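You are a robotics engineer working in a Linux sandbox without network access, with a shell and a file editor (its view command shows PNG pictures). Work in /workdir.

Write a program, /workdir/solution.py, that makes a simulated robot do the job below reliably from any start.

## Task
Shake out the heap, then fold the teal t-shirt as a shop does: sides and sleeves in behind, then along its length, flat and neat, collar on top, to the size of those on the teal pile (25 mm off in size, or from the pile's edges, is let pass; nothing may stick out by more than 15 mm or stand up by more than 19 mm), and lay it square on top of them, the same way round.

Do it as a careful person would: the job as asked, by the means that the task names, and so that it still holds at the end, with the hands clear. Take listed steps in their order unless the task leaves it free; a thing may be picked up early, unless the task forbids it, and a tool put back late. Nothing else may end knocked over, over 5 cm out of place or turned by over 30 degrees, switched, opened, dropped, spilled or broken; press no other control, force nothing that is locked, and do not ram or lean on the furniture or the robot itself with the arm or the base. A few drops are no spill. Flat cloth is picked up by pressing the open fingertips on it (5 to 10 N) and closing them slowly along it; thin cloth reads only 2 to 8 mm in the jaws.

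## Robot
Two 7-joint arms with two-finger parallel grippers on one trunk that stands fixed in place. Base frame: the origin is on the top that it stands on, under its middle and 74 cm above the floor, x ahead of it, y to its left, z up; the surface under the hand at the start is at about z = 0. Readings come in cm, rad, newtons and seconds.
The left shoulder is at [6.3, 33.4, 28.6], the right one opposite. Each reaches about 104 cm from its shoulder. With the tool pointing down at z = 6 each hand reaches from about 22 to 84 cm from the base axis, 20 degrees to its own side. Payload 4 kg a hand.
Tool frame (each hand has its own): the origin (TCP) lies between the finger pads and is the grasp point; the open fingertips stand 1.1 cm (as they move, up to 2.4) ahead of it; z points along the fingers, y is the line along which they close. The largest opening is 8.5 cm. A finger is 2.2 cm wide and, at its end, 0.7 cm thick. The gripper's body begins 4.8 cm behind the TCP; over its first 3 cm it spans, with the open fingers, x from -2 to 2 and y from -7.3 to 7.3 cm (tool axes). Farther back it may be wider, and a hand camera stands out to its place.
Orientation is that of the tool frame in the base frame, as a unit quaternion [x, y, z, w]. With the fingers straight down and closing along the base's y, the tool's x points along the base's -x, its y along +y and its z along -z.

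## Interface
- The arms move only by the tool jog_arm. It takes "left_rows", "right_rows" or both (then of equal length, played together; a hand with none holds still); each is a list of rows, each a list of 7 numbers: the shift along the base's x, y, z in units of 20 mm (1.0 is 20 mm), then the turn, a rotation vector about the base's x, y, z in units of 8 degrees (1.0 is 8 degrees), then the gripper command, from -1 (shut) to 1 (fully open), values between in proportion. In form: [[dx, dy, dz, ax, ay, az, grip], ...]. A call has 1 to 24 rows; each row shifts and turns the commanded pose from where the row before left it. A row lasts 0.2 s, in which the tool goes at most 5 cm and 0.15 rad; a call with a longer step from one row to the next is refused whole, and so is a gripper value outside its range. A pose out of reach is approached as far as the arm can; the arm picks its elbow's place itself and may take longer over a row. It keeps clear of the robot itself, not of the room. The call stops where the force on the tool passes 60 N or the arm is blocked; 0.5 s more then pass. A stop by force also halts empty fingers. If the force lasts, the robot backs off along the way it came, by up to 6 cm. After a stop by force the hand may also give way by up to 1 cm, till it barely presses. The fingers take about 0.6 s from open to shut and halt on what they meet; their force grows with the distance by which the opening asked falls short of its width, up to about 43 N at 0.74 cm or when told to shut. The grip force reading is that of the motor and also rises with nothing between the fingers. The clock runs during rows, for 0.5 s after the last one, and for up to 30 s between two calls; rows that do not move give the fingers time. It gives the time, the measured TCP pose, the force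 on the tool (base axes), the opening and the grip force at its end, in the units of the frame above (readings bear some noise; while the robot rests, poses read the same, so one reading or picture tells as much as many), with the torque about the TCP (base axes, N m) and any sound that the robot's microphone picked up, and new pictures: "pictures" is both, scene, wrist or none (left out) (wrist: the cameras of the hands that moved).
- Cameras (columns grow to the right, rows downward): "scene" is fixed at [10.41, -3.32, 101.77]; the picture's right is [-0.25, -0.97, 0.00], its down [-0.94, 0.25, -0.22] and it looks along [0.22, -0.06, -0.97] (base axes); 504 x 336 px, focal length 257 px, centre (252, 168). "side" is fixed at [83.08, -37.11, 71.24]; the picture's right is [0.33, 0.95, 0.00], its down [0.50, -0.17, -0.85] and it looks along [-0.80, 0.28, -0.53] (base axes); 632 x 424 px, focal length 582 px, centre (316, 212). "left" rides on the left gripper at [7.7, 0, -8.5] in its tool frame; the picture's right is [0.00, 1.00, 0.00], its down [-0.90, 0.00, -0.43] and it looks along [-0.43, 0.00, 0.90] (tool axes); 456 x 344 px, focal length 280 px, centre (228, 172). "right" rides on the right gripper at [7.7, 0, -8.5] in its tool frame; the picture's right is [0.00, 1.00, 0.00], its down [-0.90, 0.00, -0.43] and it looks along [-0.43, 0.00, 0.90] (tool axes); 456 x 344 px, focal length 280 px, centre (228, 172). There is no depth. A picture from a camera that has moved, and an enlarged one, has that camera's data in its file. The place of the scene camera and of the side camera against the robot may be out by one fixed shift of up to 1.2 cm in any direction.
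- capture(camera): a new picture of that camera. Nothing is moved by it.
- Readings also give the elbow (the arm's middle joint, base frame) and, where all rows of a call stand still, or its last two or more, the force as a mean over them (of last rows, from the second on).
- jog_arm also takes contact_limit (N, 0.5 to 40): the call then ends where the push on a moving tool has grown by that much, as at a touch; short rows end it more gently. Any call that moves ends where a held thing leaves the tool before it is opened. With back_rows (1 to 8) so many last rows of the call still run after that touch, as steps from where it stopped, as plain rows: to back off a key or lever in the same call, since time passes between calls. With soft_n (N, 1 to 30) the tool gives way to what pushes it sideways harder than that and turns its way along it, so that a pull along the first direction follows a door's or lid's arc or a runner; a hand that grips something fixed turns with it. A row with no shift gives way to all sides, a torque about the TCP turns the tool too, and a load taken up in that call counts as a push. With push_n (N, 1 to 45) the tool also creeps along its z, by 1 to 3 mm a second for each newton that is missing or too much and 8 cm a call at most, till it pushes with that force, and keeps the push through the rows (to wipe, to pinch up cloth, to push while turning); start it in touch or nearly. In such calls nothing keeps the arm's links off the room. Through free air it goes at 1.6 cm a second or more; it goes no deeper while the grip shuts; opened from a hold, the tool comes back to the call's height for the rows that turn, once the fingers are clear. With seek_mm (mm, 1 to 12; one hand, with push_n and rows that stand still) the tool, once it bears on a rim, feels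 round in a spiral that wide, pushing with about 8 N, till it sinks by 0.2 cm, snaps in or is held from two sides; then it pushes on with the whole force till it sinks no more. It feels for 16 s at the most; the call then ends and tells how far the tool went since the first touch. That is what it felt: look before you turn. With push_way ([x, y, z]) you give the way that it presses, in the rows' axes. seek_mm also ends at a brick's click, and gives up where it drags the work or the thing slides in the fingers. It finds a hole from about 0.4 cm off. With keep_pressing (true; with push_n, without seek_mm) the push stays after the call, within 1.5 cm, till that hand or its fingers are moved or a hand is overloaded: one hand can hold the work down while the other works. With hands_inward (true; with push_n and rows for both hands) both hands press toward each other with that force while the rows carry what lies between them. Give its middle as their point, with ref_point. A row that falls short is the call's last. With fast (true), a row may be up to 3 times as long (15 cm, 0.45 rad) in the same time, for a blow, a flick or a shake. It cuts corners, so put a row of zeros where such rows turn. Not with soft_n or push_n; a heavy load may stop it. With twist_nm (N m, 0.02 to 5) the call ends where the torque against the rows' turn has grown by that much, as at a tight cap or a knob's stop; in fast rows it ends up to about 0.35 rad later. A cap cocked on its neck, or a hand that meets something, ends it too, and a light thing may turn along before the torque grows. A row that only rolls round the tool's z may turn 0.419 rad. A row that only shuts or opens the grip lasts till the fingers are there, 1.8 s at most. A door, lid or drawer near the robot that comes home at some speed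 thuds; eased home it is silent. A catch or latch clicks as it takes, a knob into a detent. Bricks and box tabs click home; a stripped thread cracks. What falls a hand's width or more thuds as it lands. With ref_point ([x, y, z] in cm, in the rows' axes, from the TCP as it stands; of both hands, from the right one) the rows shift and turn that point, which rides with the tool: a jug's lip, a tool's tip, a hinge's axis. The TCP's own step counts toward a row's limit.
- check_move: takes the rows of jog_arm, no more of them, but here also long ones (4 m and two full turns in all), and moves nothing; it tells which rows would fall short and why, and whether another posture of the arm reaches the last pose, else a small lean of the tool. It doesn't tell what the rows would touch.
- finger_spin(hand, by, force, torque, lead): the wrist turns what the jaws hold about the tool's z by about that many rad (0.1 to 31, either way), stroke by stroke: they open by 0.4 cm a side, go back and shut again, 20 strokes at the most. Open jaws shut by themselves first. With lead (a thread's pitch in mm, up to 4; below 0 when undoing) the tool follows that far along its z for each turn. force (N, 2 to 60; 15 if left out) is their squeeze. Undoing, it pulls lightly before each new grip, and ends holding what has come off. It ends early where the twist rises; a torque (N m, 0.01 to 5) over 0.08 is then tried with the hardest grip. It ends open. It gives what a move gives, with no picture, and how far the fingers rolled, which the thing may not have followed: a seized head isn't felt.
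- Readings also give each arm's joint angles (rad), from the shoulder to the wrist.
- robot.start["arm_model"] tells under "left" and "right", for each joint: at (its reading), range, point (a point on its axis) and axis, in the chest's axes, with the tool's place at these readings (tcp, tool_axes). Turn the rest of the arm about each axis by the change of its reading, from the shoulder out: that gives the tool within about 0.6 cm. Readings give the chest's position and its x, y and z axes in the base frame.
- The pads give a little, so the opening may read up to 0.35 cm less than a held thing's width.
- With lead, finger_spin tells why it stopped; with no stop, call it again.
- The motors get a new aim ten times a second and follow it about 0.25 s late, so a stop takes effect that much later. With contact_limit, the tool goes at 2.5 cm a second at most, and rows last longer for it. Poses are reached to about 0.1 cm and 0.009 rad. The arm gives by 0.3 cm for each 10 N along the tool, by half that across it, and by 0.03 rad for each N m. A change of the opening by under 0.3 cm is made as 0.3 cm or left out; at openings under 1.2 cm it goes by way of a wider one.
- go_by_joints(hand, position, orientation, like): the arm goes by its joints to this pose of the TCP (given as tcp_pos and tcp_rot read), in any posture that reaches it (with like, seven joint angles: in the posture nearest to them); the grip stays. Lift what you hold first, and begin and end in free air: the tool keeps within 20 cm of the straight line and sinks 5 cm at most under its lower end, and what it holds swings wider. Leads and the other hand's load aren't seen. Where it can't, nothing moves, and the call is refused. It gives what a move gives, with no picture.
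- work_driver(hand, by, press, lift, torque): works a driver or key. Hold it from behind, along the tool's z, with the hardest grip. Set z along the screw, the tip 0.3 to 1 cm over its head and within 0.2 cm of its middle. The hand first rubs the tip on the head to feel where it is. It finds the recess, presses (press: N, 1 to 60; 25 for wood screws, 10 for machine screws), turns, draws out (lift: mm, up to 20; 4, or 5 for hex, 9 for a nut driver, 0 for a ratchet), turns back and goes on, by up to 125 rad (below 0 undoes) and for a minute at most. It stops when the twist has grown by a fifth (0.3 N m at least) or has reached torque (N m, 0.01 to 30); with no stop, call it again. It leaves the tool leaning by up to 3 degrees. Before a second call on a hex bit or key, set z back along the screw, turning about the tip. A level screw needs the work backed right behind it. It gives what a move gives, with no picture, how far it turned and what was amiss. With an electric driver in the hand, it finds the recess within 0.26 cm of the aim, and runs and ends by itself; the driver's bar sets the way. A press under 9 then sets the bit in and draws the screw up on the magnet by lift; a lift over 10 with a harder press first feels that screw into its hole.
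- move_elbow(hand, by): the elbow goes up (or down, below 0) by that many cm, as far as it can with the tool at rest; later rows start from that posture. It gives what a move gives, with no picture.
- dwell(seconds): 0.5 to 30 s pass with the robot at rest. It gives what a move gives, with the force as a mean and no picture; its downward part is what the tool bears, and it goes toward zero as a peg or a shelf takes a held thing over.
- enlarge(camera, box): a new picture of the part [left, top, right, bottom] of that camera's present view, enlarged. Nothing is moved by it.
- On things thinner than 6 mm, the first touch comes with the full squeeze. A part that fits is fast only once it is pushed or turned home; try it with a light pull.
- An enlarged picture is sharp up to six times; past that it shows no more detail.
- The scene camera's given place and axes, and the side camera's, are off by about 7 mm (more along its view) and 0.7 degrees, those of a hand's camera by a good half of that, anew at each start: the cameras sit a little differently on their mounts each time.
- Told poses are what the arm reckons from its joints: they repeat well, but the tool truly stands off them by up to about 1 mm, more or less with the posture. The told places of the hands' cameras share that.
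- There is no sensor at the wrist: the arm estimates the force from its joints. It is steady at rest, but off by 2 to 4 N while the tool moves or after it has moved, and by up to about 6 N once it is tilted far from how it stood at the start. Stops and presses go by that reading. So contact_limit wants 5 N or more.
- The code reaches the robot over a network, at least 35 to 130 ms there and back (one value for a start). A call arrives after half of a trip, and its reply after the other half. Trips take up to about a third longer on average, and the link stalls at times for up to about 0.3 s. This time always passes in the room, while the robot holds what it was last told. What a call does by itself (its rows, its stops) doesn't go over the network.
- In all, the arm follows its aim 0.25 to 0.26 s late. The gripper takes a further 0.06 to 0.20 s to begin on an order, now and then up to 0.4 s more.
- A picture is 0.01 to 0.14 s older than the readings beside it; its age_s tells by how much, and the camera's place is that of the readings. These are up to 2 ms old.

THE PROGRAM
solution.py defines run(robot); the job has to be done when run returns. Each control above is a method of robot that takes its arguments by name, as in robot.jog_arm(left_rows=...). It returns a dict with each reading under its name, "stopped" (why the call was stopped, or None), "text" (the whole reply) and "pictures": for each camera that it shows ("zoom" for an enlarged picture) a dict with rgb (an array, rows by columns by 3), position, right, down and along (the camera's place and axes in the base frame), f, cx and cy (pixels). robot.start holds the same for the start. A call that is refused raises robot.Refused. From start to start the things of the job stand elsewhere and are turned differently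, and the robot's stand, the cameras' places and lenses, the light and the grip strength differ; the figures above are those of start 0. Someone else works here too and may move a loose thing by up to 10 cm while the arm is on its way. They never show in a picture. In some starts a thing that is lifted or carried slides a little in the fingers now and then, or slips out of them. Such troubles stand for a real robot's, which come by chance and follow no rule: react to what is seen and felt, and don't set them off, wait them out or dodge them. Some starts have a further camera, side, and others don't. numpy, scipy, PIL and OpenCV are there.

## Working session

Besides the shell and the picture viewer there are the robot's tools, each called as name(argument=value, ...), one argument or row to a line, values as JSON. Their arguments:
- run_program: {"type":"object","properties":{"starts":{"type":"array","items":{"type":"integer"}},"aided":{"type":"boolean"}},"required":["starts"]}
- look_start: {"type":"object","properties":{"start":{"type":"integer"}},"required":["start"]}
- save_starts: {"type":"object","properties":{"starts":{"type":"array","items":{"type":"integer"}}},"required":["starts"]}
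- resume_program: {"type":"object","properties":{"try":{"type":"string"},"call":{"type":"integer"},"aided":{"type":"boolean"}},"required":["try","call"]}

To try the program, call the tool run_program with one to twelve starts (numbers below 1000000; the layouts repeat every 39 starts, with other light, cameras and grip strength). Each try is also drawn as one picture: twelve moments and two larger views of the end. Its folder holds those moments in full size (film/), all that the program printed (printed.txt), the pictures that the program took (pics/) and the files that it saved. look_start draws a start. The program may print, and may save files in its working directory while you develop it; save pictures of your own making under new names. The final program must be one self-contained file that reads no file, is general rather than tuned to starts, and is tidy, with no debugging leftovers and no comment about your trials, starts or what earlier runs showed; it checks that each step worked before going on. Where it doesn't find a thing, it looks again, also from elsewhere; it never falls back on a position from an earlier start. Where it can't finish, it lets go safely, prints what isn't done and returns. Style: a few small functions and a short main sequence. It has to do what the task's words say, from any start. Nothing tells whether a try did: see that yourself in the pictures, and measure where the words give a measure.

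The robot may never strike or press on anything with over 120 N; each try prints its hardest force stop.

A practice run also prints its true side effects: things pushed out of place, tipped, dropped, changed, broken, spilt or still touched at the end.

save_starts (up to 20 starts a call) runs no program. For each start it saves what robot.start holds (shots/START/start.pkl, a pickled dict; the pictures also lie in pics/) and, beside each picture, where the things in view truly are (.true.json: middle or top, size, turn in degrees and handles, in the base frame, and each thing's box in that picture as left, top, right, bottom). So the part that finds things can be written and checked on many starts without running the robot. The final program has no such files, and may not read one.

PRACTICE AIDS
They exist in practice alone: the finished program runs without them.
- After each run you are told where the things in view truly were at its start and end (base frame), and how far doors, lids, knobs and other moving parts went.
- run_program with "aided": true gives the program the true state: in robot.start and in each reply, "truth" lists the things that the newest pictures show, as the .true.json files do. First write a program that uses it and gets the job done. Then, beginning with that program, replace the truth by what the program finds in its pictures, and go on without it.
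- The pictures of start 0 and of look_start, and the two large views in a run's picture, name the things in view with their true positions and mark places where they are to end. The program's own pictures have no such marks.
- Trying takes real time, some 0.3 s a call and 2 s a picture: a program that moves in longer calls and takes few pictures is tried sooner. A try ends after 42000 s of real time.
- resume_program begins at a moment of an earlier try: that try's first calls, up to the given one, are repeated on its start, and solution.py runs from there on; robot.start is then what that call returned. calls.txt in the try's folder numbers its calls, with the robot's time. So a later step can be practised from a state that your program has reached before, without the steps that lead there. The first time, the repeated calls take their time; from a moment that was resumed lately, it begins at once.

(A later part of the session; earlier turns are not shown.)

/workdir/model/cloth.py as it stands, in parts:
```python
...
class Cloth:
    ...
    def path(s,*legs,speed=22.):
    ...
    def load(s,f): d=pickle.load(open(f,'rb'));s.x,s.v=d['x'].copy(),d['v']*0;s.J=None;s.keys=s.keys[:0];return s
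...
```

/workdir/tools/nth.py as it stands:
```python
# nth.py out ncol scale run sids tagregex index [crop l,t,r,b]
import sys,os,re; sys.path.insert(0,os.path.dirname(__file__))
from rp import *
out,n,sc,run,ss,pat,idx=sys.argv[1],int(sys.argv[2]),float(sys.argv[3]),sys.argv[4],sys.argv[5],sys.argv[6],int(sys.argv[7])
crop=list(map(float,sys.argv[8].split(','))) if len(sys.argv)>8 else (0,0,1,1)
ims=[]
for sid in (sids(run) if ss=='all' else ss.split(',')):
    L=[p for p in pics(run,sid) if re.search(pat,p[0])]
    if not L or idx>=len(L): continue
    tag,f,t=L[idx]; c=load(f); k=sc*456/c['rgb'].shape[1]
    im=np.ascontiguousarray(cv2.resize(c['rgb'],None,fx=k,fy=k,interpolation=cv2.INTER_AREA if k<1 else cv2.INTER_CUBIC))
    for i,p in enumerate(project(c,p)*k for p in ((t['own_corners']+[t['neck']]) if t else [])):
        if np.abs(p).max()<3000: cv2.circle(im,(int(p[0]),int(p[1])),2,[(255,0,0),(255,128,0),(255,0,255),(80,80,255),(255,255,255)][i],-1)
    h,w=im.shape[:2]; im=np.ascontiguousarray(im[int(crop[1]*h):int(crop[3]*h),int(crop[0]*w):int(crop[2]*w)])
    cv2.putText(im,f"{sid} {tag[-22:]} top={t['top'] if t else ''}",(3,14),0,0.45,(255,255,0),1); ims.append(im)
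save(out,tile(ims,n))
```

View /workdir/view/a.png

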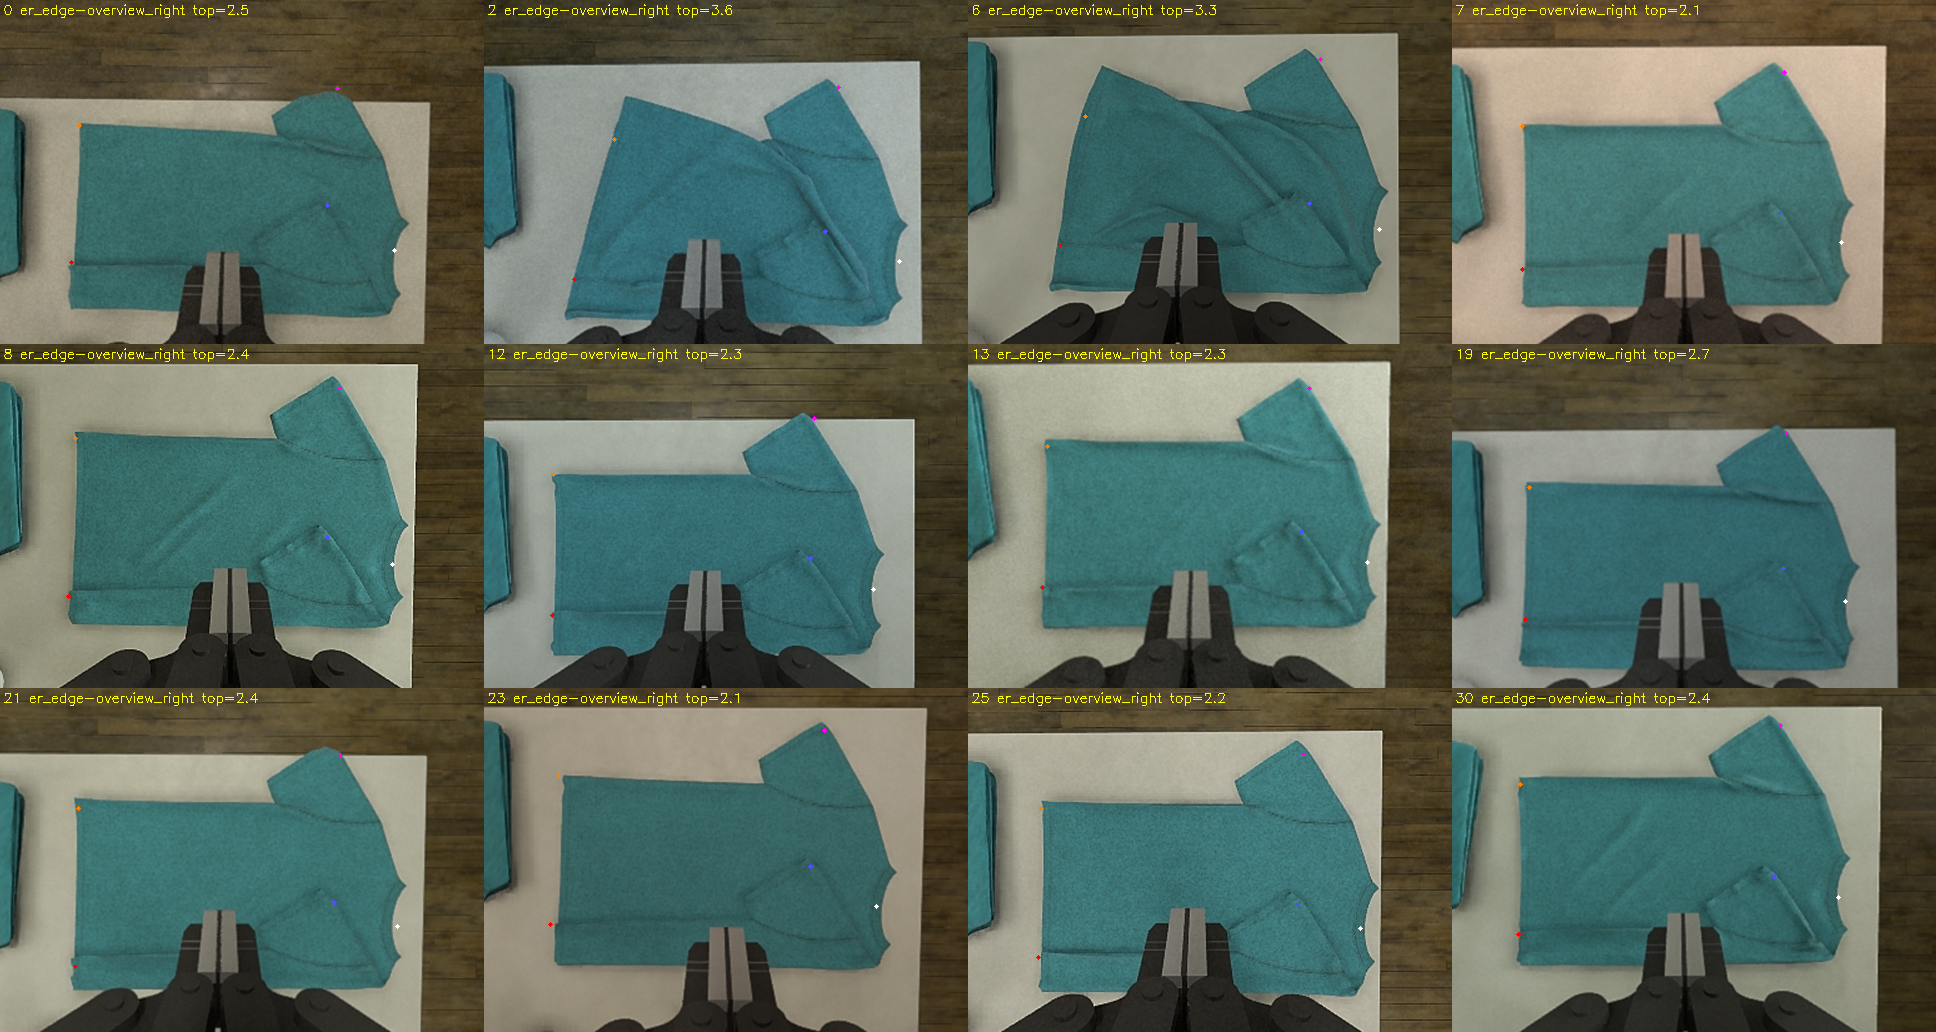

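```bash
cd /workdir; sed -n '/^def fold_far_side/,/^def fold_length/p' old/src15/main.py; sed -n '/def pinch/,/def shake/p' old/src15/arms.py; for s in 0 19 23 6 21 13 12 8 25 30 2 7; do echo "== $s $(grep -E '## strip' runs/015_start$s/log.txt | cut -c1-60) top $(grep 'PIC fold_far_side-overview' runs/015_start$s/log.txt | grep -o 'top [0-9.]*') hem $(grep -E 'fold_length/pinch' runs/015_start$s/log.txt | tail -1 | grep -o ' w[0-9./]*' | tr '\n' ' ')"; done; python tools/nth.py view/a.png 4 1.2 015 all 'fold_length-look_left' 0 0.1,0.0,0.9,0.9
```

```text
def fold_far_side(arms, pile, plan):
    origin, u, far = find_collar(plan, ((4.3, -15), (3.0, 12)))
    near = [plan.edge(origin + d * u, -far) for d in (9, 59)]
    corner = plan.edge(plan.edge(origin + 40 * u + 14 * far, u) - 2.8 * u, far)
    grips = {"right": sleeve_end(plan, pile, origin, u, far), "left": corner - 2.2 * far}
    note("half", near=[(n - origin) @ far for n in near], grips=[[(p - origin) @ u, (p - origin) @ far] for p in grips.values()])
    heading = bearing(near[1] - near[0]) - 90
    far = way(heading)
    arms.pinch({hand: (p, heading - 90) for hand, p in grips.items()})
    beyond = {hand: (p - near[0]) @ far - V.width for hand, p in grips.items()}

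    def both(turn):
        leg = {}
        for hand, p in grips.items():
            r = beyond[hand] - V.short * turn / 180
            shift = (r * np.cos(np.radians(turn)) - beyond[hand]) * far
            leg[hand] = (at_height(p + shift, 3.2 + turn / 200 + 0.8 * max(r, 4) * np.sin(np.radians(turn))), pitched(heading, heading - 90, V.lean * turn / 180))
        return leg

    arms.move(*[both(turn) for turn in range(30, 181, 30)], step=3.5)
    peek("side", ("side",))
    arms.release(HANDS, {hand: -V.sweep * far for hand in HANDS}, 2.5)
    return overview(arms, pile)


def abreast(middle, z, heading, half, camera=90, pitch=0, apart=0):
    """A leg for two hands side by side across heading; their cameras are turned from it by camera, their wrists leant apart."""
    return {hand: (at_height(middle, z) + SIDE[hand] * half * way(heading + 90),
                   Rotation.from_euler("x", -SIDE[hand] * apart, degrees=True) * pitched(heading, heading + camera, pitch)) for hand in HANDS}


def fold_length(arms, pile, plan):
    def pinch(self, targets, opening=5.0, level=0.3, force=7):
        """Press the open fingertips on the cloth at each hand's (place, orientation) and draw them together."""
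        start = grip_for(opening)
        poses = {hand: (at_height(p, level + tip_ahead(opening) + 0.4), rot) for hand, (p, rot) in targets.items()}
        self.move({hand: (p + 7 * UP, aim(hand, p, rot, level=True), start) for hand, (p, rot) in poses.items()})
        self.move({hand: (p,) for hand, (p, _) in poses.items()}, step=2.5)
        gaps = [*np.linspace(opening, V.last, 1 + int((opening - V.last) / 0.8))[1:], 0]
        self.jog({hand: [[0] * 6 + [grip_for(gap)] for gap in gaps] for hand in targets}, push_n=force, push_way=[0, 0, -1])
        self.squeeze(targets)
        self.check_hold(targets)

    def release(self, hands, sweep=None, opening=3.5, rise=16):
        """Let go; with sweep, the fingers lay the held edge over that way as they leave."""
        self.set_grip(hands, grip_for(opening))
        aside = {hand: self.pos(hand) + (0 if sweep is None else sweep[hand]) for hand in hands}
        self.move({hand: (aside[hand],) for hand in hands}, {hand: (aside[hand] + 6 * UP,) for hand in hands},
                  {hand: (aside[hand] + rise * UP + 0.4 * rise * way(0),) for hand in hands}, step=2.5)

    def shake(self, hands, times):
== 0 ## strip widths=[25.1, 25.1, 25.7, 26.0, 27.2, 27.5] mids=[0 top top 4.1 hem  w0.76/18.7  w0.44/42.8 
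== 19 ## strip widths=[26.6, 27.1, 27.1, 13.0, 27.2, 26.9] mids=[- top top 4.0 hem  w0.44/31.0  w0.32/30.9 
== 23 ## strip widths=[27.4, 27.8, 27.8, 28.4, 28.1, 27.8] mids=[1 top top 3.6 hem  w0.28/10.3  w0.6/16.7 
== 6 ## strip widths=[28.3, 28.4, 28.1, 14.8, 28.4, 28.0] mids=[0 top top 4.3 hem  w0.38/34.6  w0.56/26.8 
== 21 ## strip widths=[28.4, 28.4, 28.5, 16.4, 28.7, 28.4] mids=[- top top 3.3 hem  w0.37/35.0  w0.78/16.9 
== 13 ## strip widths=[27.4, 27.4, 27.1, 20.5, 27.1, 27.1] mids=[- top top 3.0 hem  w0.68/19.0  w0.44/35.6 
== 12 ## strip widths=[26.2, 26.5, 26.8, 15.0, 28.3, 26.8] mids=[- top top 5.3 hem  w0.2/35.2  w0.16/36.3 
== 8 ## strip widths=[27.5, 27.2, 27.5, 28.3, 28.7, 28.6] mids=[- top top 2.5 hem  w0.4/24.9  w0.43/24.9 
== 25 ## strip widths=[27.8, 27.4, 27.5, 15.8, 27.8, 27.5] mids=[- top top 2.8 hem  w0.44/25.9  w0.36/25.7 
== 30 ## strip widths=[27.1, 27.1, 28.0, 30.5, 33.4, 31.5] mids=[- top top 4.5 hem  w0.15/37.8  w0.12/23.1 
== 2 ## strip widths=[27.4, 27.2, 27.2, 15.2, 29.3, 29.0] mids=[- top top 2.7 hem  w0.35/11.0  w0.43/29.9 
== 7 ## strip widths=[26.5, 26.8, 26.8, 27.7, 28.0, 27.7] mids=[- top top 4.0 hem  w0.67/17.0  w0.48/30.8 
```

View /workdir/view/a.png

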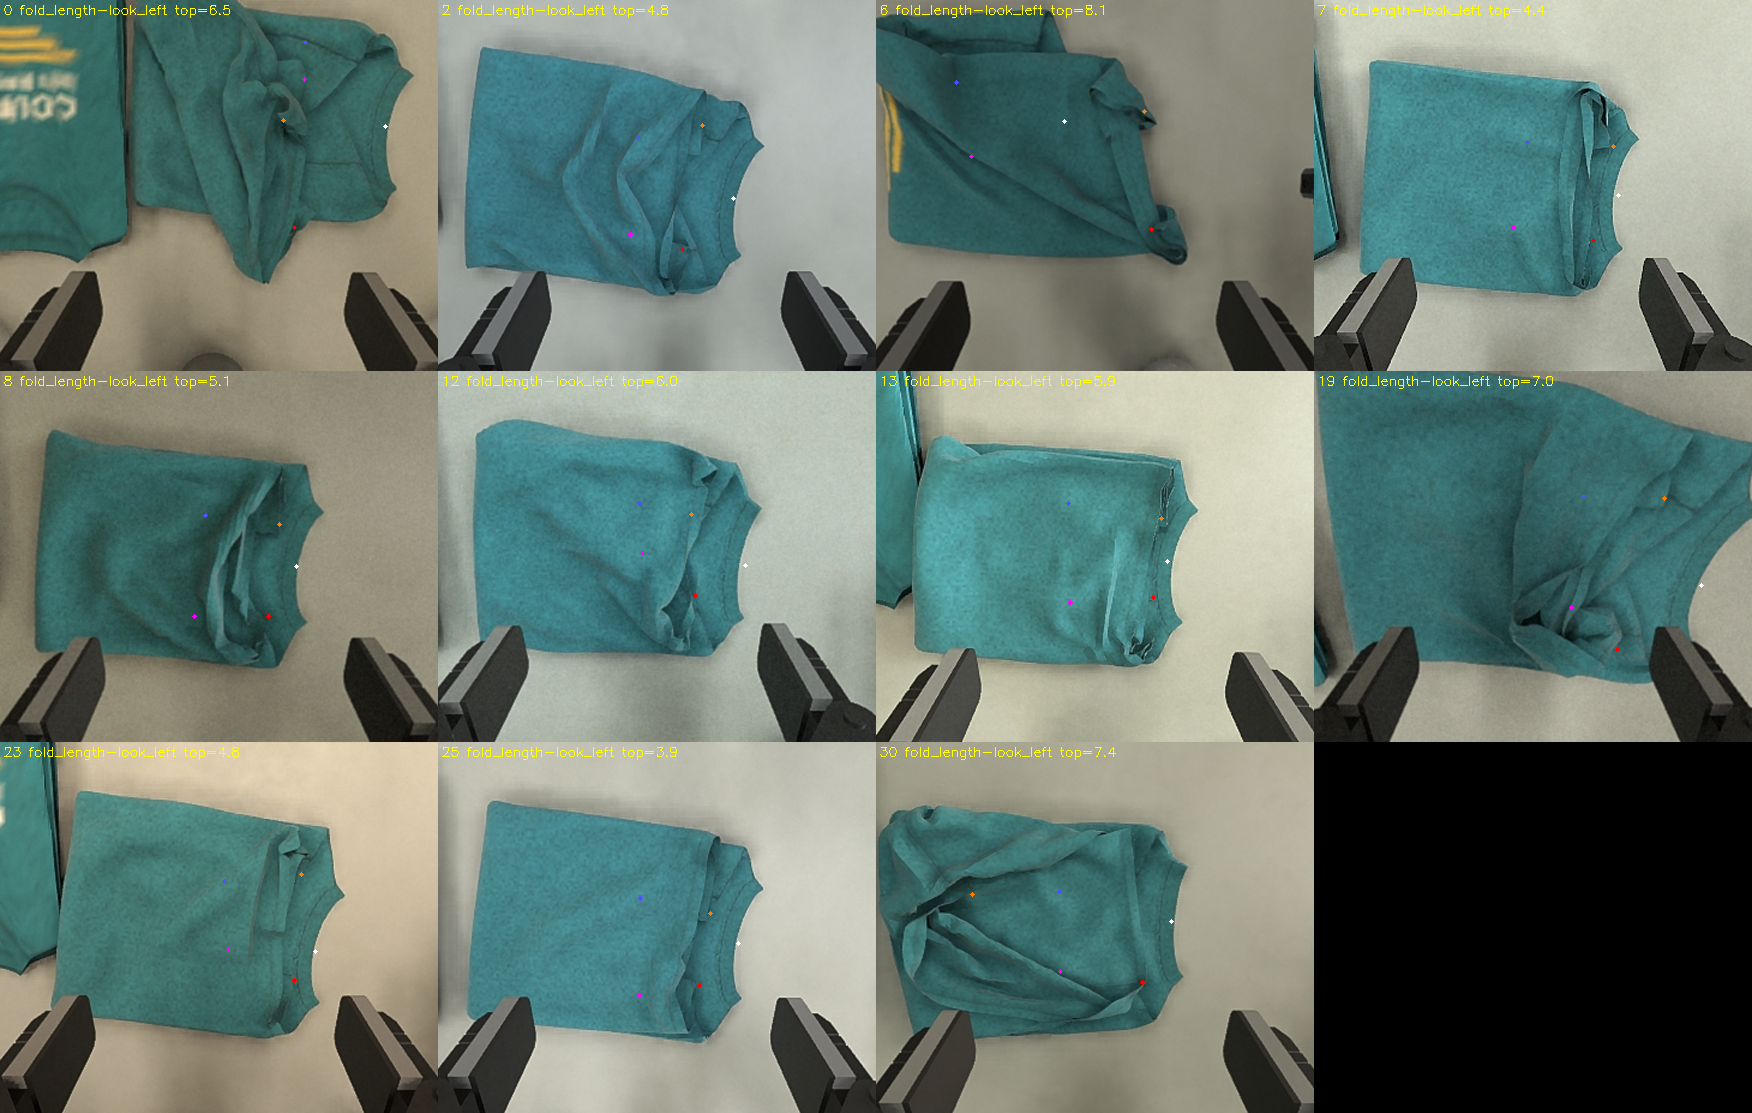

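```bash
cd /workdir; for s in 0 19 21 12 2 7 25 8 6 13 23 30; do echo "== $s $(grep -E 'take_far_line/take/pinch|draw_over_edge t|draw_over_edge/move' runs/016_start$s/log.txt | grep -o ' w[0-9./]*' | tr -d ' w' | paste - - | awk '$1+0<1 && $1+0>0{printf "%s,%s  ",$1,$2}')"; done; python tools/rp.py view/a.png 4 1.0 raw 016 2,6,7 'lay_diag|draw_over_edge-overview'; python - <<'E'
import sys; sys.path.insert(0,'tools')
import json,glob
for s in range(39):
    P=None
    for f in glob.glob(f'shots/{s}/pics/*.true.json'):
        for t in json.load(open(f))['things']:
            if t['name'].startswith('folded') and t['centre'][2]>2: P=t
    if P: print(s,P['centre'][:2],P['yaw']-90,end='; ')
E
```

```text
== 0 0.36/43.0,0.36/42.3  0.36/42.9,0.36/42.8  0.36/42.7,0.36/42.8  0.2/41.0,0.2/42.5  0.32/35.2,0.2/43.2  0.32/34.2,0.2/43.1  0.32/34.4,0.2/42.9  0.32/34.8,0.2/42.9  0.28/43.0,0.32/42.5  0.28/42.7,0.32/42.5  0.24/43.1,0.32/42.7  0.24/43.0,0.32/42.3  
== 19 0.25/31.0,0.29/30.4  0.29/30.9,0.29/31.1  0.29/31.0,0.29/31.0  0.72/6.4,0.51/4.5  0.44/22.5,0.47/4.1  0.44/22.7,0.36/10.7  0.44/22.9,0.32/30.7  0.44/22.1,0.32/30.5  0.44/21.7,0.32/30.8  0.4/21.3,0.32/30.8  0.21/30.7,0.65/3.4  0.21/30.8,0.32/31.1  0.65/4.2,0.32/30.5  0.36/22.8,0.32/30.5  0.36/23.0,0.32/31.1  0.36/22.4,0.32/30.6  0.36/22.2,0.32/31.3  
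== 21 0.28/39.8,0.31/39.8  0.28/40.0,0.31/40.4  0.28/39.8,0.31/39.6  0.53/7.9,0.47/5.4  0.37/39.9,0.28/39.9  0.37/39.6,0.28/40.0  0.31/39.7,0.28/39.9  0.31/39.6,0.28/39.6  0.28/39.9,0.53/5.1  0.28/39.6,0.47/3.4  0.28/39.3,0.31/39.7  0.28/40.3,0.31/40.0  0.25/40.0,0.31/40.1  0.25/39.6,0.31/39.5  
== 12 0.33/35.6,0.33/36.1  0.33/35.6,0.33/35.7  0.33/36.0,0.33/35.8  0.33/35.4,0.48/4.6  0.33/35.2,0.33/36.0  0.33/35.9,0.33/35.4  0.33/35.9,0.33/35.9  0.33/35.9,0.33/35.9  0.33/35.3,0.36/27.6  0.33/35.9,0.36/27.9  0.29/35.5,0.36/27.5  0.29/35.6,0.36/27.4  
== 2 0.24/29.7,0.27/22.2  0.24/29.4,0.27/21.9  0.24/29.6,0.27/21.6  0.57/3.8,0.35/21.6  0.35/30.0,0.35/21.5  0.35/29.9,0.35/21.4  0.35/29.6,0.35/21.6  0.35/29.6,0.35/21.5  0.24/30.1,0.35/25.3  0.24/29.8,0.35/24.8  0.19/29.5,0.32/25.3  0.19/29.5,0.32/25.2  
== 7 0.24/30.5,0.31/30.8  0.24/30.4,0.31/31.5  0.24/30.2,0.31/31.0  0.65/4.1,0.43/4.4  0.31/30.9,0.31/30.8  0.31/30.7,0.31/30.7  0.31/30.7,0.31/30.7  0.31/30.8,0.31/30.7  0.53/6.1,0.55/6.8  0.36/31.0,0.41/30.8  0.36/31.0,0.41/30.2  0.31/30.7,0.36/30.5  0.31/31.2,0.36/31.0  
== 25 0.29/25.8,0.32/25.7  0.29/25.5,0.32/25.3  0.29/26.0,0.32/25.7  0.61/5.2,0.36/26.3  0.51/3.1,0.36/26.2  0.4/7.7,0.36/25.6  0.32/25.8,0.36/25.8  0.32/25.5,0.32/26.1  0.32/25.9,0.32/25.9  0.32/26.1,0.32/25.6  0.65/3.7,0.65/4.8  0.32/25.7,0.55/2.9  0.32/25.9,0.36/25.5  0.32/25.9,0.36/25.7  0.32/25.8,0.36/26.1  0.32/25.8,0.36/25.8  
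== 8 0.29/25.3,0.32/24.7  0.29/24.6,0.32/24.9  0.29/24.5,0.32/24.4  0.72/4.1,0.23/25.0  0.52/19.0,0.23/25.2  0.49/18.3,0.23/24.7  0.43/16.7,0.2/25.2  0.43/16.6,0.2/25.5  0.68/4.5,0.68/5.0  0.36/24.4,0.59/2.9  0.36/24.1,0.36/24.5  0.36/25.0,0.36/24.7  0.36/25.3,0.36/24.9  0.36/24.2,0.36/24.6  
== 6 0.24/34.8,0.32/31.3  0.24/34.9,0.32/31.1  0.24/35.0,0.32/31.4  0.73/3.7,0.32/35.2  0.35/22.8,0.32/35.1  0.35/23.1,0.32/35.1  0.35/22.9,0.32/35.5  0.35/22.8,0.32/34.6  0.24/24.0,0.35/28.3  0.24/24.3,0.32/28.2  0.24/24.6,0.32/27.5  0.24/24.5,0.32/28.1  
== 13 0.36/35.3,0.36/34.6  0.36/35.4,0.32/34.2  0.36/35.3,0.36/33.8  0.64/3.3,0.32/35.8  0.32/36.3,0.32/35.8  0.32/36.0,0.32/35.7  0.32/35.5,0.28/36.4  0.32/36.1,0.28/36.1  0.36/26.8,0.68/3.5  0.36/26.9,0.32/35.7  0.36/27.2,0.32/36.1  0.36/26.0,0.32/36.1  0.36/26.3,0.32/35.6  
== 23 0.24/26.6,0.32/27.2  0.24/26.4,0.32/26.9  0.24/26.5,0.32/26.9  0.8/4.3,0.64/4.4  0.52/16.6,0.36/26.5  0.44/26.6,0.36/26.8  0.4/26.5,0.32/26.5  0.36/26.4,0.32/26.9  0.88/3.3,0.64/4.2  0.4/27.0,0.32/26.5  0.4/27.2,0.32/27.1  0.36/26.8,0.32/26.8  0.36/26.8,0.32/26.9  
== 30 0.27/17.9,0.24/32.5  0.27/17.6,0.24/32.2  0.27/17.5,0.24/32.4  0.36/37.6,0.32/27.5  0.36/38.3,0.32/27.6  0.32/37.5,0.32/26.3  0.32/37.7,0.32/26.5  0.2/24.3,0.32/37.6  0.53/4.9,0.32/37.7  0.53/3.8,0.32/38.4  0.36/13.1,0.32/38.0  0.32/38.1,0.32/37.8  0.32/37.6,0.32/38.5  0.32/37.5,0.27/38.0  0.32/38.5,0.27/37.8  
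0 [36.9, 24.4] 0.0; 1 [50.3, 30.3] -1.0; 2 [46.4, 39.9] 4.0; 3 [48.7, 39.5] -4.0; 4 [46.4, 29.7] 0.0; 5 [48.3, 39.8] 4.0; 6 [52.2, 39.5] 1.0; 7 [44.4, 30.3] 6.0; 9 [44.9, 25.1] 6.0; 10 [41.9, 19.5] 2.0; 11 [50.7, 22.2] 6.0; 12 [40.0, 30.3] 3.0; 13 [49.8, 22.4] 7.0; 14 [48.7, 23.4] 1.0; 15 [47.2, 34.5] 1.0; 16 [52.2, 29.5] 1.0; 17 [49.2, 29.3] -6.0; 18 [48.9, 20.0] 0.0; 19 [41.4, 40.4] 3.0; 20 [46.5, 25.2] 1.0; 21 [39.0, 20.0] -4.0; 22 [40.2, 19.7] 0.0; 23 [50.3, 20.2] 2.0; 24 [44.6, 23.8] -3.0; 26 [50.7, 39.2] -1.0; 27 [40.9, 19.7] 3.0; 28 [47.2, 24.5] 1.0; 29 [45.2, 25.0] 5.0; 30 [48.3, 29.9] -9.0; 31 [41.3, 25.3] 2.0; 32 [47.2, 29.5] 1.0; 33 [40.5, 29.3] -1.0; 34 [48.9, 19.9] -2.0; 35 [47.2, 24.5] 1.0; 36 [52.2, 19.8] 2.0; 37 [42.2, 29.5] 1.0; 38 [49.1, 19.2] -6.0; 
```

View /workdir/view/a.png

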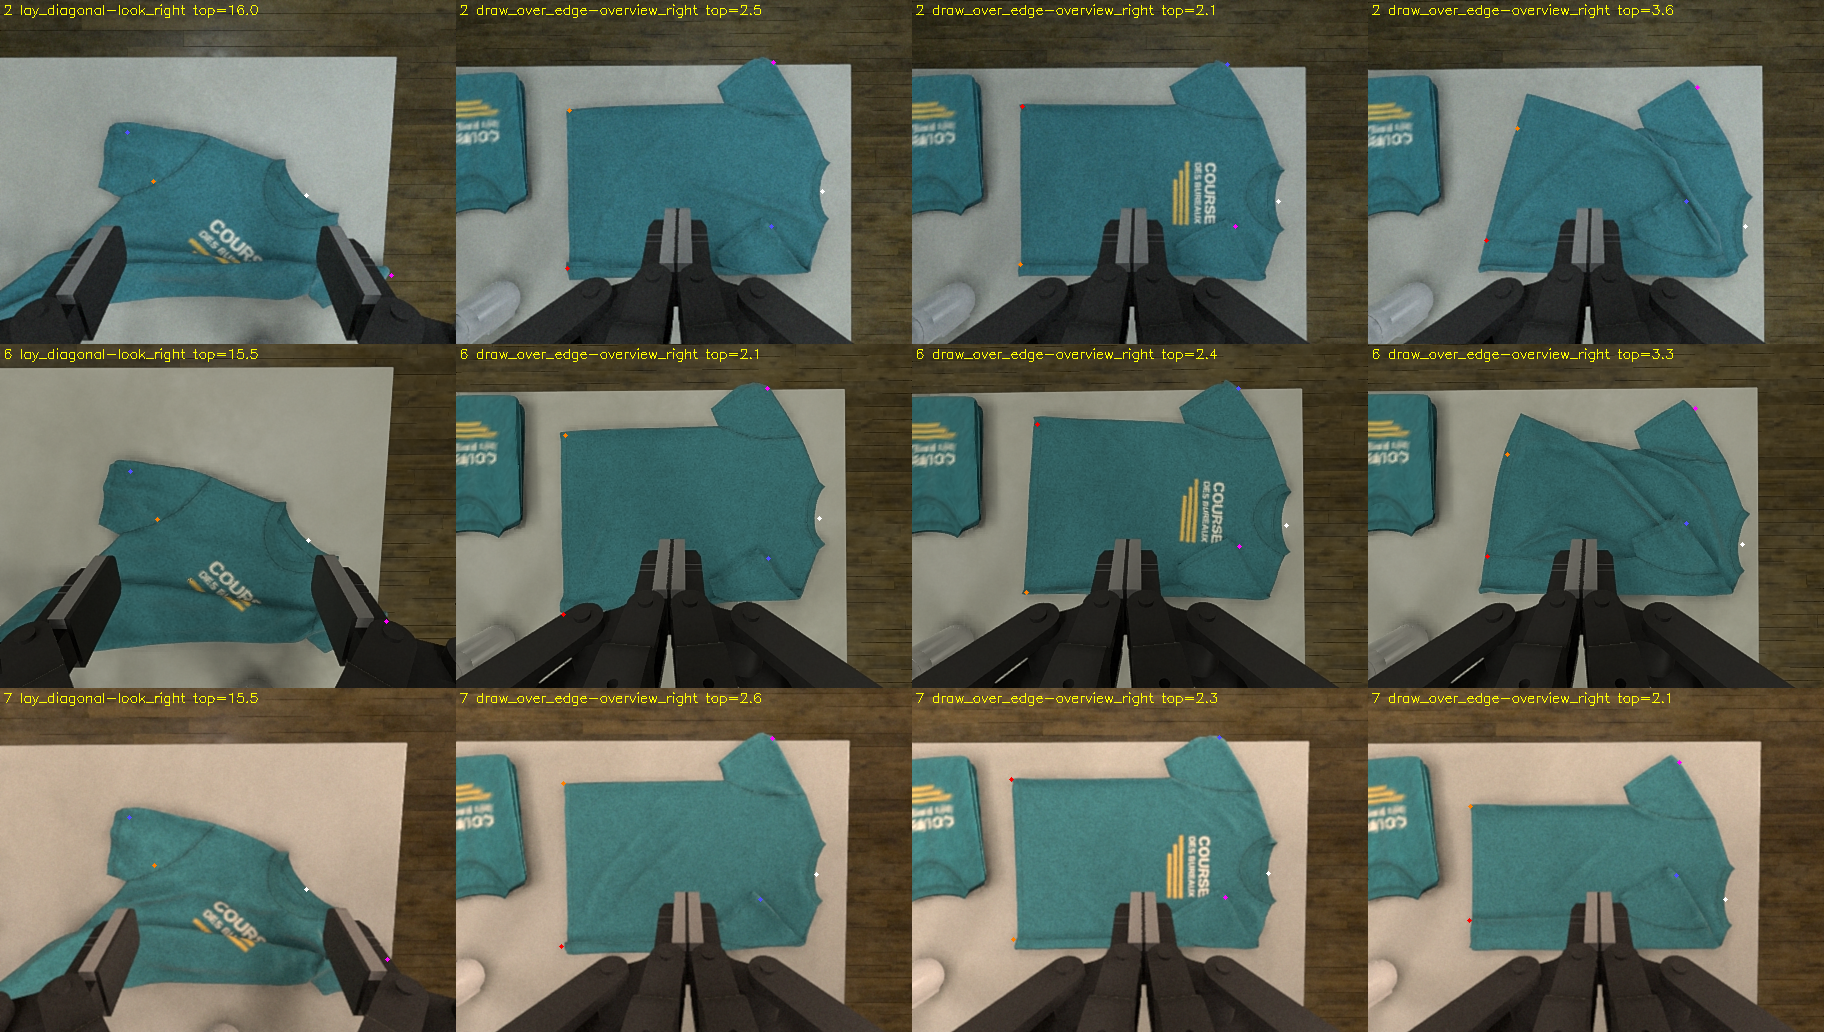

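```bash
cd /workdir; ls; ls src old tools; wc -l src/*; cat src/core.py
```

```text
model
old
pics
runs
shots
solution.py
src
start0
tools
view
old:
src12
src15
src8

src:
arms.py
base.py
core.py
dev.py
e1.py
e2.py
e3.py
e4.py
ident.py
main.py
plan.py
plan_kin.py
st.py

tools:
build.sh
common.py
endnum.py
fake.py
faketruth.py
grips.py
hm.py
k0.py
lg.py
nth.py
pics.py
pk.py
pknum.py
rp.py
sheet.py
sheet2.py
stereo.py
t1.py
t2.py
  134 src/arms.py
  128 src/base.py
  259 src/core.py
   62 src/dev.py
   11 src/e1.py
   20 src/e2.py
   64 src/e3.py
  204 src/e4.py
    4 src/ident.py
  337 src/main.py
    8 src/plan.py
   24 src/plan_kin.py
    1 src/st.py
 1256 total
"""Shake out a heaped t-shirt, fold it like those on the pile and lay it on top of them.

Lengths are in cm and headings in degrees from the base's x. Places on the shirt are (u, v): u runs
from the collar's points to the hem and v from the middle to the side.
"""
from itertools import product
from types import SimpleNamespace

import cv2
import numpy as np
from scipy import ndimage, optimize
from scipy.spatial import distance
from scipy.spatial.transform import Rotation

HANDS = ("left", "right")
SIDE = {"left": 1, "right": -1}
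UP = np.array([0.0, 0.0, 1.0])
PITCH, ROLL = (1, 0, 0), (0, 1, 0)
CELL = 0.3
CORNER = np.array([0.0, -90.0])

LENGTH, HALF_HEM = 67.5, 22.7
COLLAR = [(2.0, -9.7), (0.0, -7.7), (1.7, -4.5), (2.2, 0.0), (1.7, 4.5), (0.0, 7.7), (2.0, 9.7)]
SLEEVE = [(28.2, -25.5), (29.8, -29.6), (18.5, -35.2), (16.5, -34.8), (6.8, -20.8), (4.5, -15.5)]


class Trouble(Exception):
    """A step did not work."""


# ---------------------------------------------------------------- geometry

def unit(v):
    return np.asarray(v, float) / (np.linalg.norm(v) + 1e-12)


def way(heading):
    return np.array([np.cos(np.radians(heading)), np.sin(np.radians(heading)), 0.0])


def bearing(v):
    return np.degrees(np.arctan2(v[1], v[0]))


def at_height(p, z=0.0):
    return np.array([p[0], p[1], z], float)


def tool(fingers, camera):
    """Tool orientation from the way the fingers point and the side that the camera is on."""
    z = unit(fingers)
    y = unit(np.cross(z, camera))
    return Rotation.from_matrix(np.column_stack([np.cross(y, z), y, z]))


def posture(hand, p, rot):
    """Joint angles that reach a pose with the elbow on top."""
    side, axes, upper, fore = SIDE[hand], rot.as_matrix(), 42.08, 31.44
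    wrist = np.asarray(p, float) - 30.95 * axes[:, 2] - [6.0, 33.0 * side, 28.57]
    d, swing = np.linalg.norm(wrist), np.arctan2(wrist[1], wrist[0])
    q4 = np.arccos(np.clip((d * d - upper ** 2 - fore ** 2) / (2 * upper * fore), -1, 1))
    q2 = np.arccos(wrist[2] / d) - np.arctan2(fore * np.sin(q4), upper + fore * np.cos(q4))
    m = Rotation.from_euler("ZY", [swing, q2 + q4]).as_matrix().T @ axes * [-1, -1, 1]
    q5, q6, q7 = np.arctan2(m[1, 2], m[0, 2]), np.arccos(np.clip(m[2, 2], -1, 1)), np.arctan2(m[2, 1], -m[2, 0])
    if abs(q5) > 2.2:
        q5, q6, q7 = q5 - np.pi * np.sign(q5), -q6, q7 - np.pi * np.sign(q7)
    return np.array([-side * swing, q2, 0.0, q4, side * q5, q6, side * q7])


def aim(hand, p, rot, about=None):
    """The orientation nearest to rot that the arm can hold at p, tilted about the given tool axis if that will do.

    rot may be the camera's heading, for fingers that point down.
    """
    rot = rot if isinstance(rot, Rotation) else tool(-UP, way(rot))
    outward = np.cross(unit([p[0] - 6.0, p[1] - 33.0 * SIDE[hand], 0.0]), UP)
    tilts = [(rot.apply(about), t) for t in sorted(range(-84, 85, 3), key=abs) if about]
    tilts += [(outward, t) for t in sorted(range(-60, 125, 3), key=abs)]
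    best = (-np.inf, None)
    for axis, tilt in tilts:
        tilted = Rotation.from_rotvec(axis * np.radians(tilt)) * rot
        q = posture(hand, p, tilted)
        room = min(2.44 - q[3], q[3] - 0.52, 1.92 - abs(q[5]), q[1] + 0.8)
        if room >= 0:
            return tilted
        best = max(best, (room, tilted), key=lambda b: b[0])
    return best[1]


def pitched(heading, camera, pitch):
    """Fingers down and then turned toward heading by pitch."""
    return Rotation.from_rotvec(-np.radians(pitch) * way(heading + 90)) * tool(-UP, way(camera))


def links(hand, p, rot):
    """Points along the middle of the arm, from its shoulder to its gripper."""
    shoulder, (swing, lean) = np.array([6.0, 33.0 * SIDE[hand], 28.57]), posture(hand, p, rot)[:2]
    elbow = shoulder + 42.08 * (np.sin(lean) * way(-SIDE[hand] * np.degrees(swing)) + np.cos(lean) * UP)
    joints = [shoulder, elbow, p - rot.apply([0, 0, 30.95]), p - rot.apply([0, 0, 8])]
    return np.concatenate([np.linspace(a, b, 10) for a, b in zip(joints, joints[1:])])


def by_tips(targets, about=PITCH, apart=14.5):
    """Poses that put each hand's shut fingertips at its (place, orientation), leaning sideways if that keeps the arms apart."""
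    def pose(hand, roll):
        p, rot = targets[hand]
        rot = rot if isinstance(rot, Rotation) else tool(-UP, way(rot))
        rot = aim(hand, p + 2.4 * UP, rot * Rotation.from_euler("y", roll, degrees=True), about)
        return p - rot.apply([0, 0, 2.4]), rot

    poses = {hand: pose(hand, 0) for hand in targets}
    if len(poses) < 2 or distance.cdist(*[links(hand, *poses[hand]) for hand in HANDS]).min() > apart:
        return poses
    choices = [[(roll, pose(hand, roll)) for roll in range(-24, 25, 6)] for hand in HANDS]
    choices = [[(roll, pose, links(hand, *pose)) for roll, pose in c] for hand, c in zip(HANDS, choices)]
    best = max(product(*choices), key=lambda c: min(apart, distance.cdist(c[0][2], c[1][2]).min()) - (c[0][0] ** 2 + c[1][0] ** 2) / 400)
    return {hand: c[1] for hand, c in zip(HANDS, best)}


def view_pose(eye, target, top=(1.0, 0.0, 0.0)):
    """Tool pose that puts a hand camera at eye, looking at target."""
    along = unit(np.subtract(target, eye))
    rot = tool(along, top) * Rotation.from_euler("y", 25.5, degrees=True)
    return np.asarray(eye, float) - rot.apply([7.7, 0.0, -8.5]), rot


def meeting_point(lines):
    """The point nearest to lines given as (point, direction)."""
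    across = [np.eye(3) - np.outer(unit(d), unit(d)) for _, d in lines]
    return np.linalg.solve(sum(across), sum(a @ p for a, (p, _) in zip(across, lines)))


# ---------------------------------------------------------------- seeing

def colours(pic):
    """Masks of the cloth, print included, and of the print's yellow, and the brightness."""
    r, g, b = cv2.split(cv2.GaussianBlur(np.asarray(pic["rgb"], np.float32), (0, 0), 0.9) + 1.5)
    teal = (r < 0.70 * g) & (b > 0.72 * g) & (b < 1.5 * g)
    teal = ndimage.binary_opening(teal)
    cloth = ndimage.binary_fill_holes(teal)
    return cloth, cloth & (r > 1.25 * b) & (g > 1.15 * b), g


def rays(pic, cols, rows):
    a, b = (np.asarray(cols) + 0.5 - pic["cx"]) / pic["f"], (np.asarray(rows) + 0.5 - pic["cy"]) / pic["f"]
    return np.multiply.outer(a, pic["right"]) + np.multiply.outer(b, pic["down"]) + pic["along"]


def largest(mask):
    labels, count = ndimage.label(mask)
    return labels == 1 + np.argmax(np.bincount(labels.ravel())[1:]) if count else mask


class Plan:
    """A picture redrawn as seen from straight above, true for what lies at height z."""

    def __init__(self, pic, z=0.5):
        self.eye = np.asarray(pic["position"], float)
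        x, y = np.meshgrid(CORNER[0] + CELL * np.arange(310), CORNER[1] + CELL * np.arange(560), indexing="ij")
        self.xyz = np.stack([x, y, np.full_like(x, z)], -1)
        d = self.xyz - self.eye
        depth = np.maximum(d @ pic["along"], 1e-3)
        cols, rows = (np.float32(pic[c] - 0.5 + pic["f"] * (d @ pic[axis]) / depth) for c, axis in (("cx", "right"), ("cy", "down")))
        cloth, yellow, light = (cv2.remap(np.float32(m), cols, rows, cv2.INTER_LINEAR) for m in colours(pic))
        self.cloth, self.yellow, self.light = cloth > 0.5, yellow > 0.5, light
        self.seen = light > 0

    def keep(self, mask):
        """Take only the largest piece of cloth within mask for the shirt."""
        self.seen &= mask | ~self.cloth
        self.cloth = largest(self.cloth & mask)
        self.yellow &= self.cloth
        if self.cloth.sum() * CELL ** 2 < 150:
            raise Trouble("the shirt is not in sight")
        return self

    def keep_pile(self):
        """Take only the piece of cloth that is most like a rectangle with the print on it."""
        labels, _ = ndimage.label(self.cloth)
        printed = np.nonzero(np.bincount(labels[self.yellow], minlength=1) * CELL ** 2 > 25)[0]
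        fill = {k: (labels == k).sum() / np.prod(cv2.minAreaRect(np.argwhere(labels == k))[1]) for k in printed}
        if max(fill.values(), default=0) < 0.88:
            raise Trouble("the pile is not in sight")
        return self.keep(labels == max(fill, key=fill.get))

    def inside(self, box, margin):
        d = self.xyz - box.middle
        return ((abs(d @ way(box.heading)) < box.length / 2 + margin)
                & (abs(d @ way(box.heading + 90)) < box.width / 2 + margin))

    def sample(self, image, points):
        cells = (np.asarray(points)[..., :2] - CORNER) / CELL
        return ndimage.map_coordinates(image, np.moveaxis(cells, -1, 0), order=1, output=float)

    def rim(self):
        return self.xyz[self.cloth & ~ndimage.binary_erosion(self.cloth)]

    def edge(self, start, direction):
        """Where the cloth ends on the way from a point on it."""
        line = start + np.outer(np.arange(0, 90, 0.1), direction)
        return line[np.argmax(self.sample(np.float32(self.cloth), line) < 0.5)]

    def fit(self, outline, headings):
        """Where a part of the shirt's outline lies best: origin, heading of u and how well, up to 1."""
        outline = np.asarray(outline, float)
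        run = np.r_[0, np.cumsum(np.linalg.norm(np.diff(outline, axis=0), axis=1))]
        points = np.column_stack([np.interp(np.linspace(0, run[-1], int(run[-1] / 0.7)), run, c) for c in outline.T])
        inward = np.gradient(points, axis=0) @ [[0, -1], [1, 0]] / 0.7
        depth = CELL * (ndimage.distance_transform_edt(self.cloth) - ndimage.distance_transform_edt(~self.cloth))
        depth = ndimage.gaussian_filter(depth, 1)

        def score(origins, heading):
            axes = np.array([way(heading), way(heading + 90)])[:, :2]
            on, within = (self.sample(depth, origins[..., None, :2] + (points + s * inward) @ axes) for s in (0, 1))
            return (np.clip(2 * (within - on), 0, 1) / (1 + (on / 0.7) ** 2)).mean(-1)

        rim, found = self.rim(), []
        for heading in headings:
            origins = np.concatenate([rim - p @ [way(heading), way(heading + 90)] for p in points[7::16]])
            scores = score(origins, heading)
            found.append((scores.max(), np.r_[origins[scores.argmax(), :2], heading]))
        first = max(found, key=lambda f: f[0])[1]
        best = optimize.minimize(lambda p: -score(p[:2], p[2]), first, method="Nelder-Mead",
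                                 options={"initial_simplex": first + np.vstack([np.zeros(3), np.diag([0.5, 0.5, 2])]), "xatol": 0.05, "fatol": 1e-3})
        return at_height(best.x), best.x[2], -best.fun


def lowest_ray(pic, holder):
    """The line of sight to the lowest tip of the cloth that hangs from holder."""
    cloth = colours(pic)[0]
    rows, cols = np.nonzero(cloth)
    d, to_holder = rays(pic, cols, rows), at_height(holder - pic["position"])
    points = d * (to_holder @ to_holder / np.maximum(d @ to_holder, 1e-6))[:, None]
    cloth[rows, cols] = np.linalg.norm(points[:, :2] - to_holder[:2], axis=1) < 24
    hanging = largest(cloth)[rows, cols]
    if hanging.sum() < 300:
        raise Trouble("no cloth hangs from the hand")
    points = points[hanging]
    return np.asarray(pic["position"], float), points[points[:, 2] < points[:, 2].min() + 0.7].mean(0) - 0.4 * UP


def box_round(plan):
    """The smallest rectangle round the cloth; its heading points from the collar past the print."""
    middle, size, turn = cv2.minAreaRect(np.float32(plan.xyz[plan.cloth][:, :2]))
    middle, heading = at_height(middle), turn + (90 if size[1] > size[0] else 0)
    if plan.yellow.any() and (plan.xyz[plan.yellow].mean(0) - middle) @ way(heading) < 0:
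        heading += 180
    return SimpleNamespace(middle=middle, heading=bearing(way(heading)), length=max(size), width=min(size))


def table_end(plan, axis, span):
    """Where the bright table top gives way to the floor, going forward (axis 0) or right (axis 1)."""
    across = plan.xyz[..., 1 - axis]
    light = np.where(plan.seen & ~plan.cloth & (across > span[0]) & (across < span[1]), plan.light, np.nan)
    known = np.isfinite(light).sum(1 - axis) > 20
    places = plan.xyz[..., axis].mean(1 - axis)[known]
    profile = np.nanmedian(np.compress(known, light, axis), 1 - axis)
    drop = np.gradient(ndimage.gaussian_filter1d(profile, 2)) * (1 if axis else -1)
    return places[np.argmax(np.where(abs(places) > 45, drop, 0))]
```

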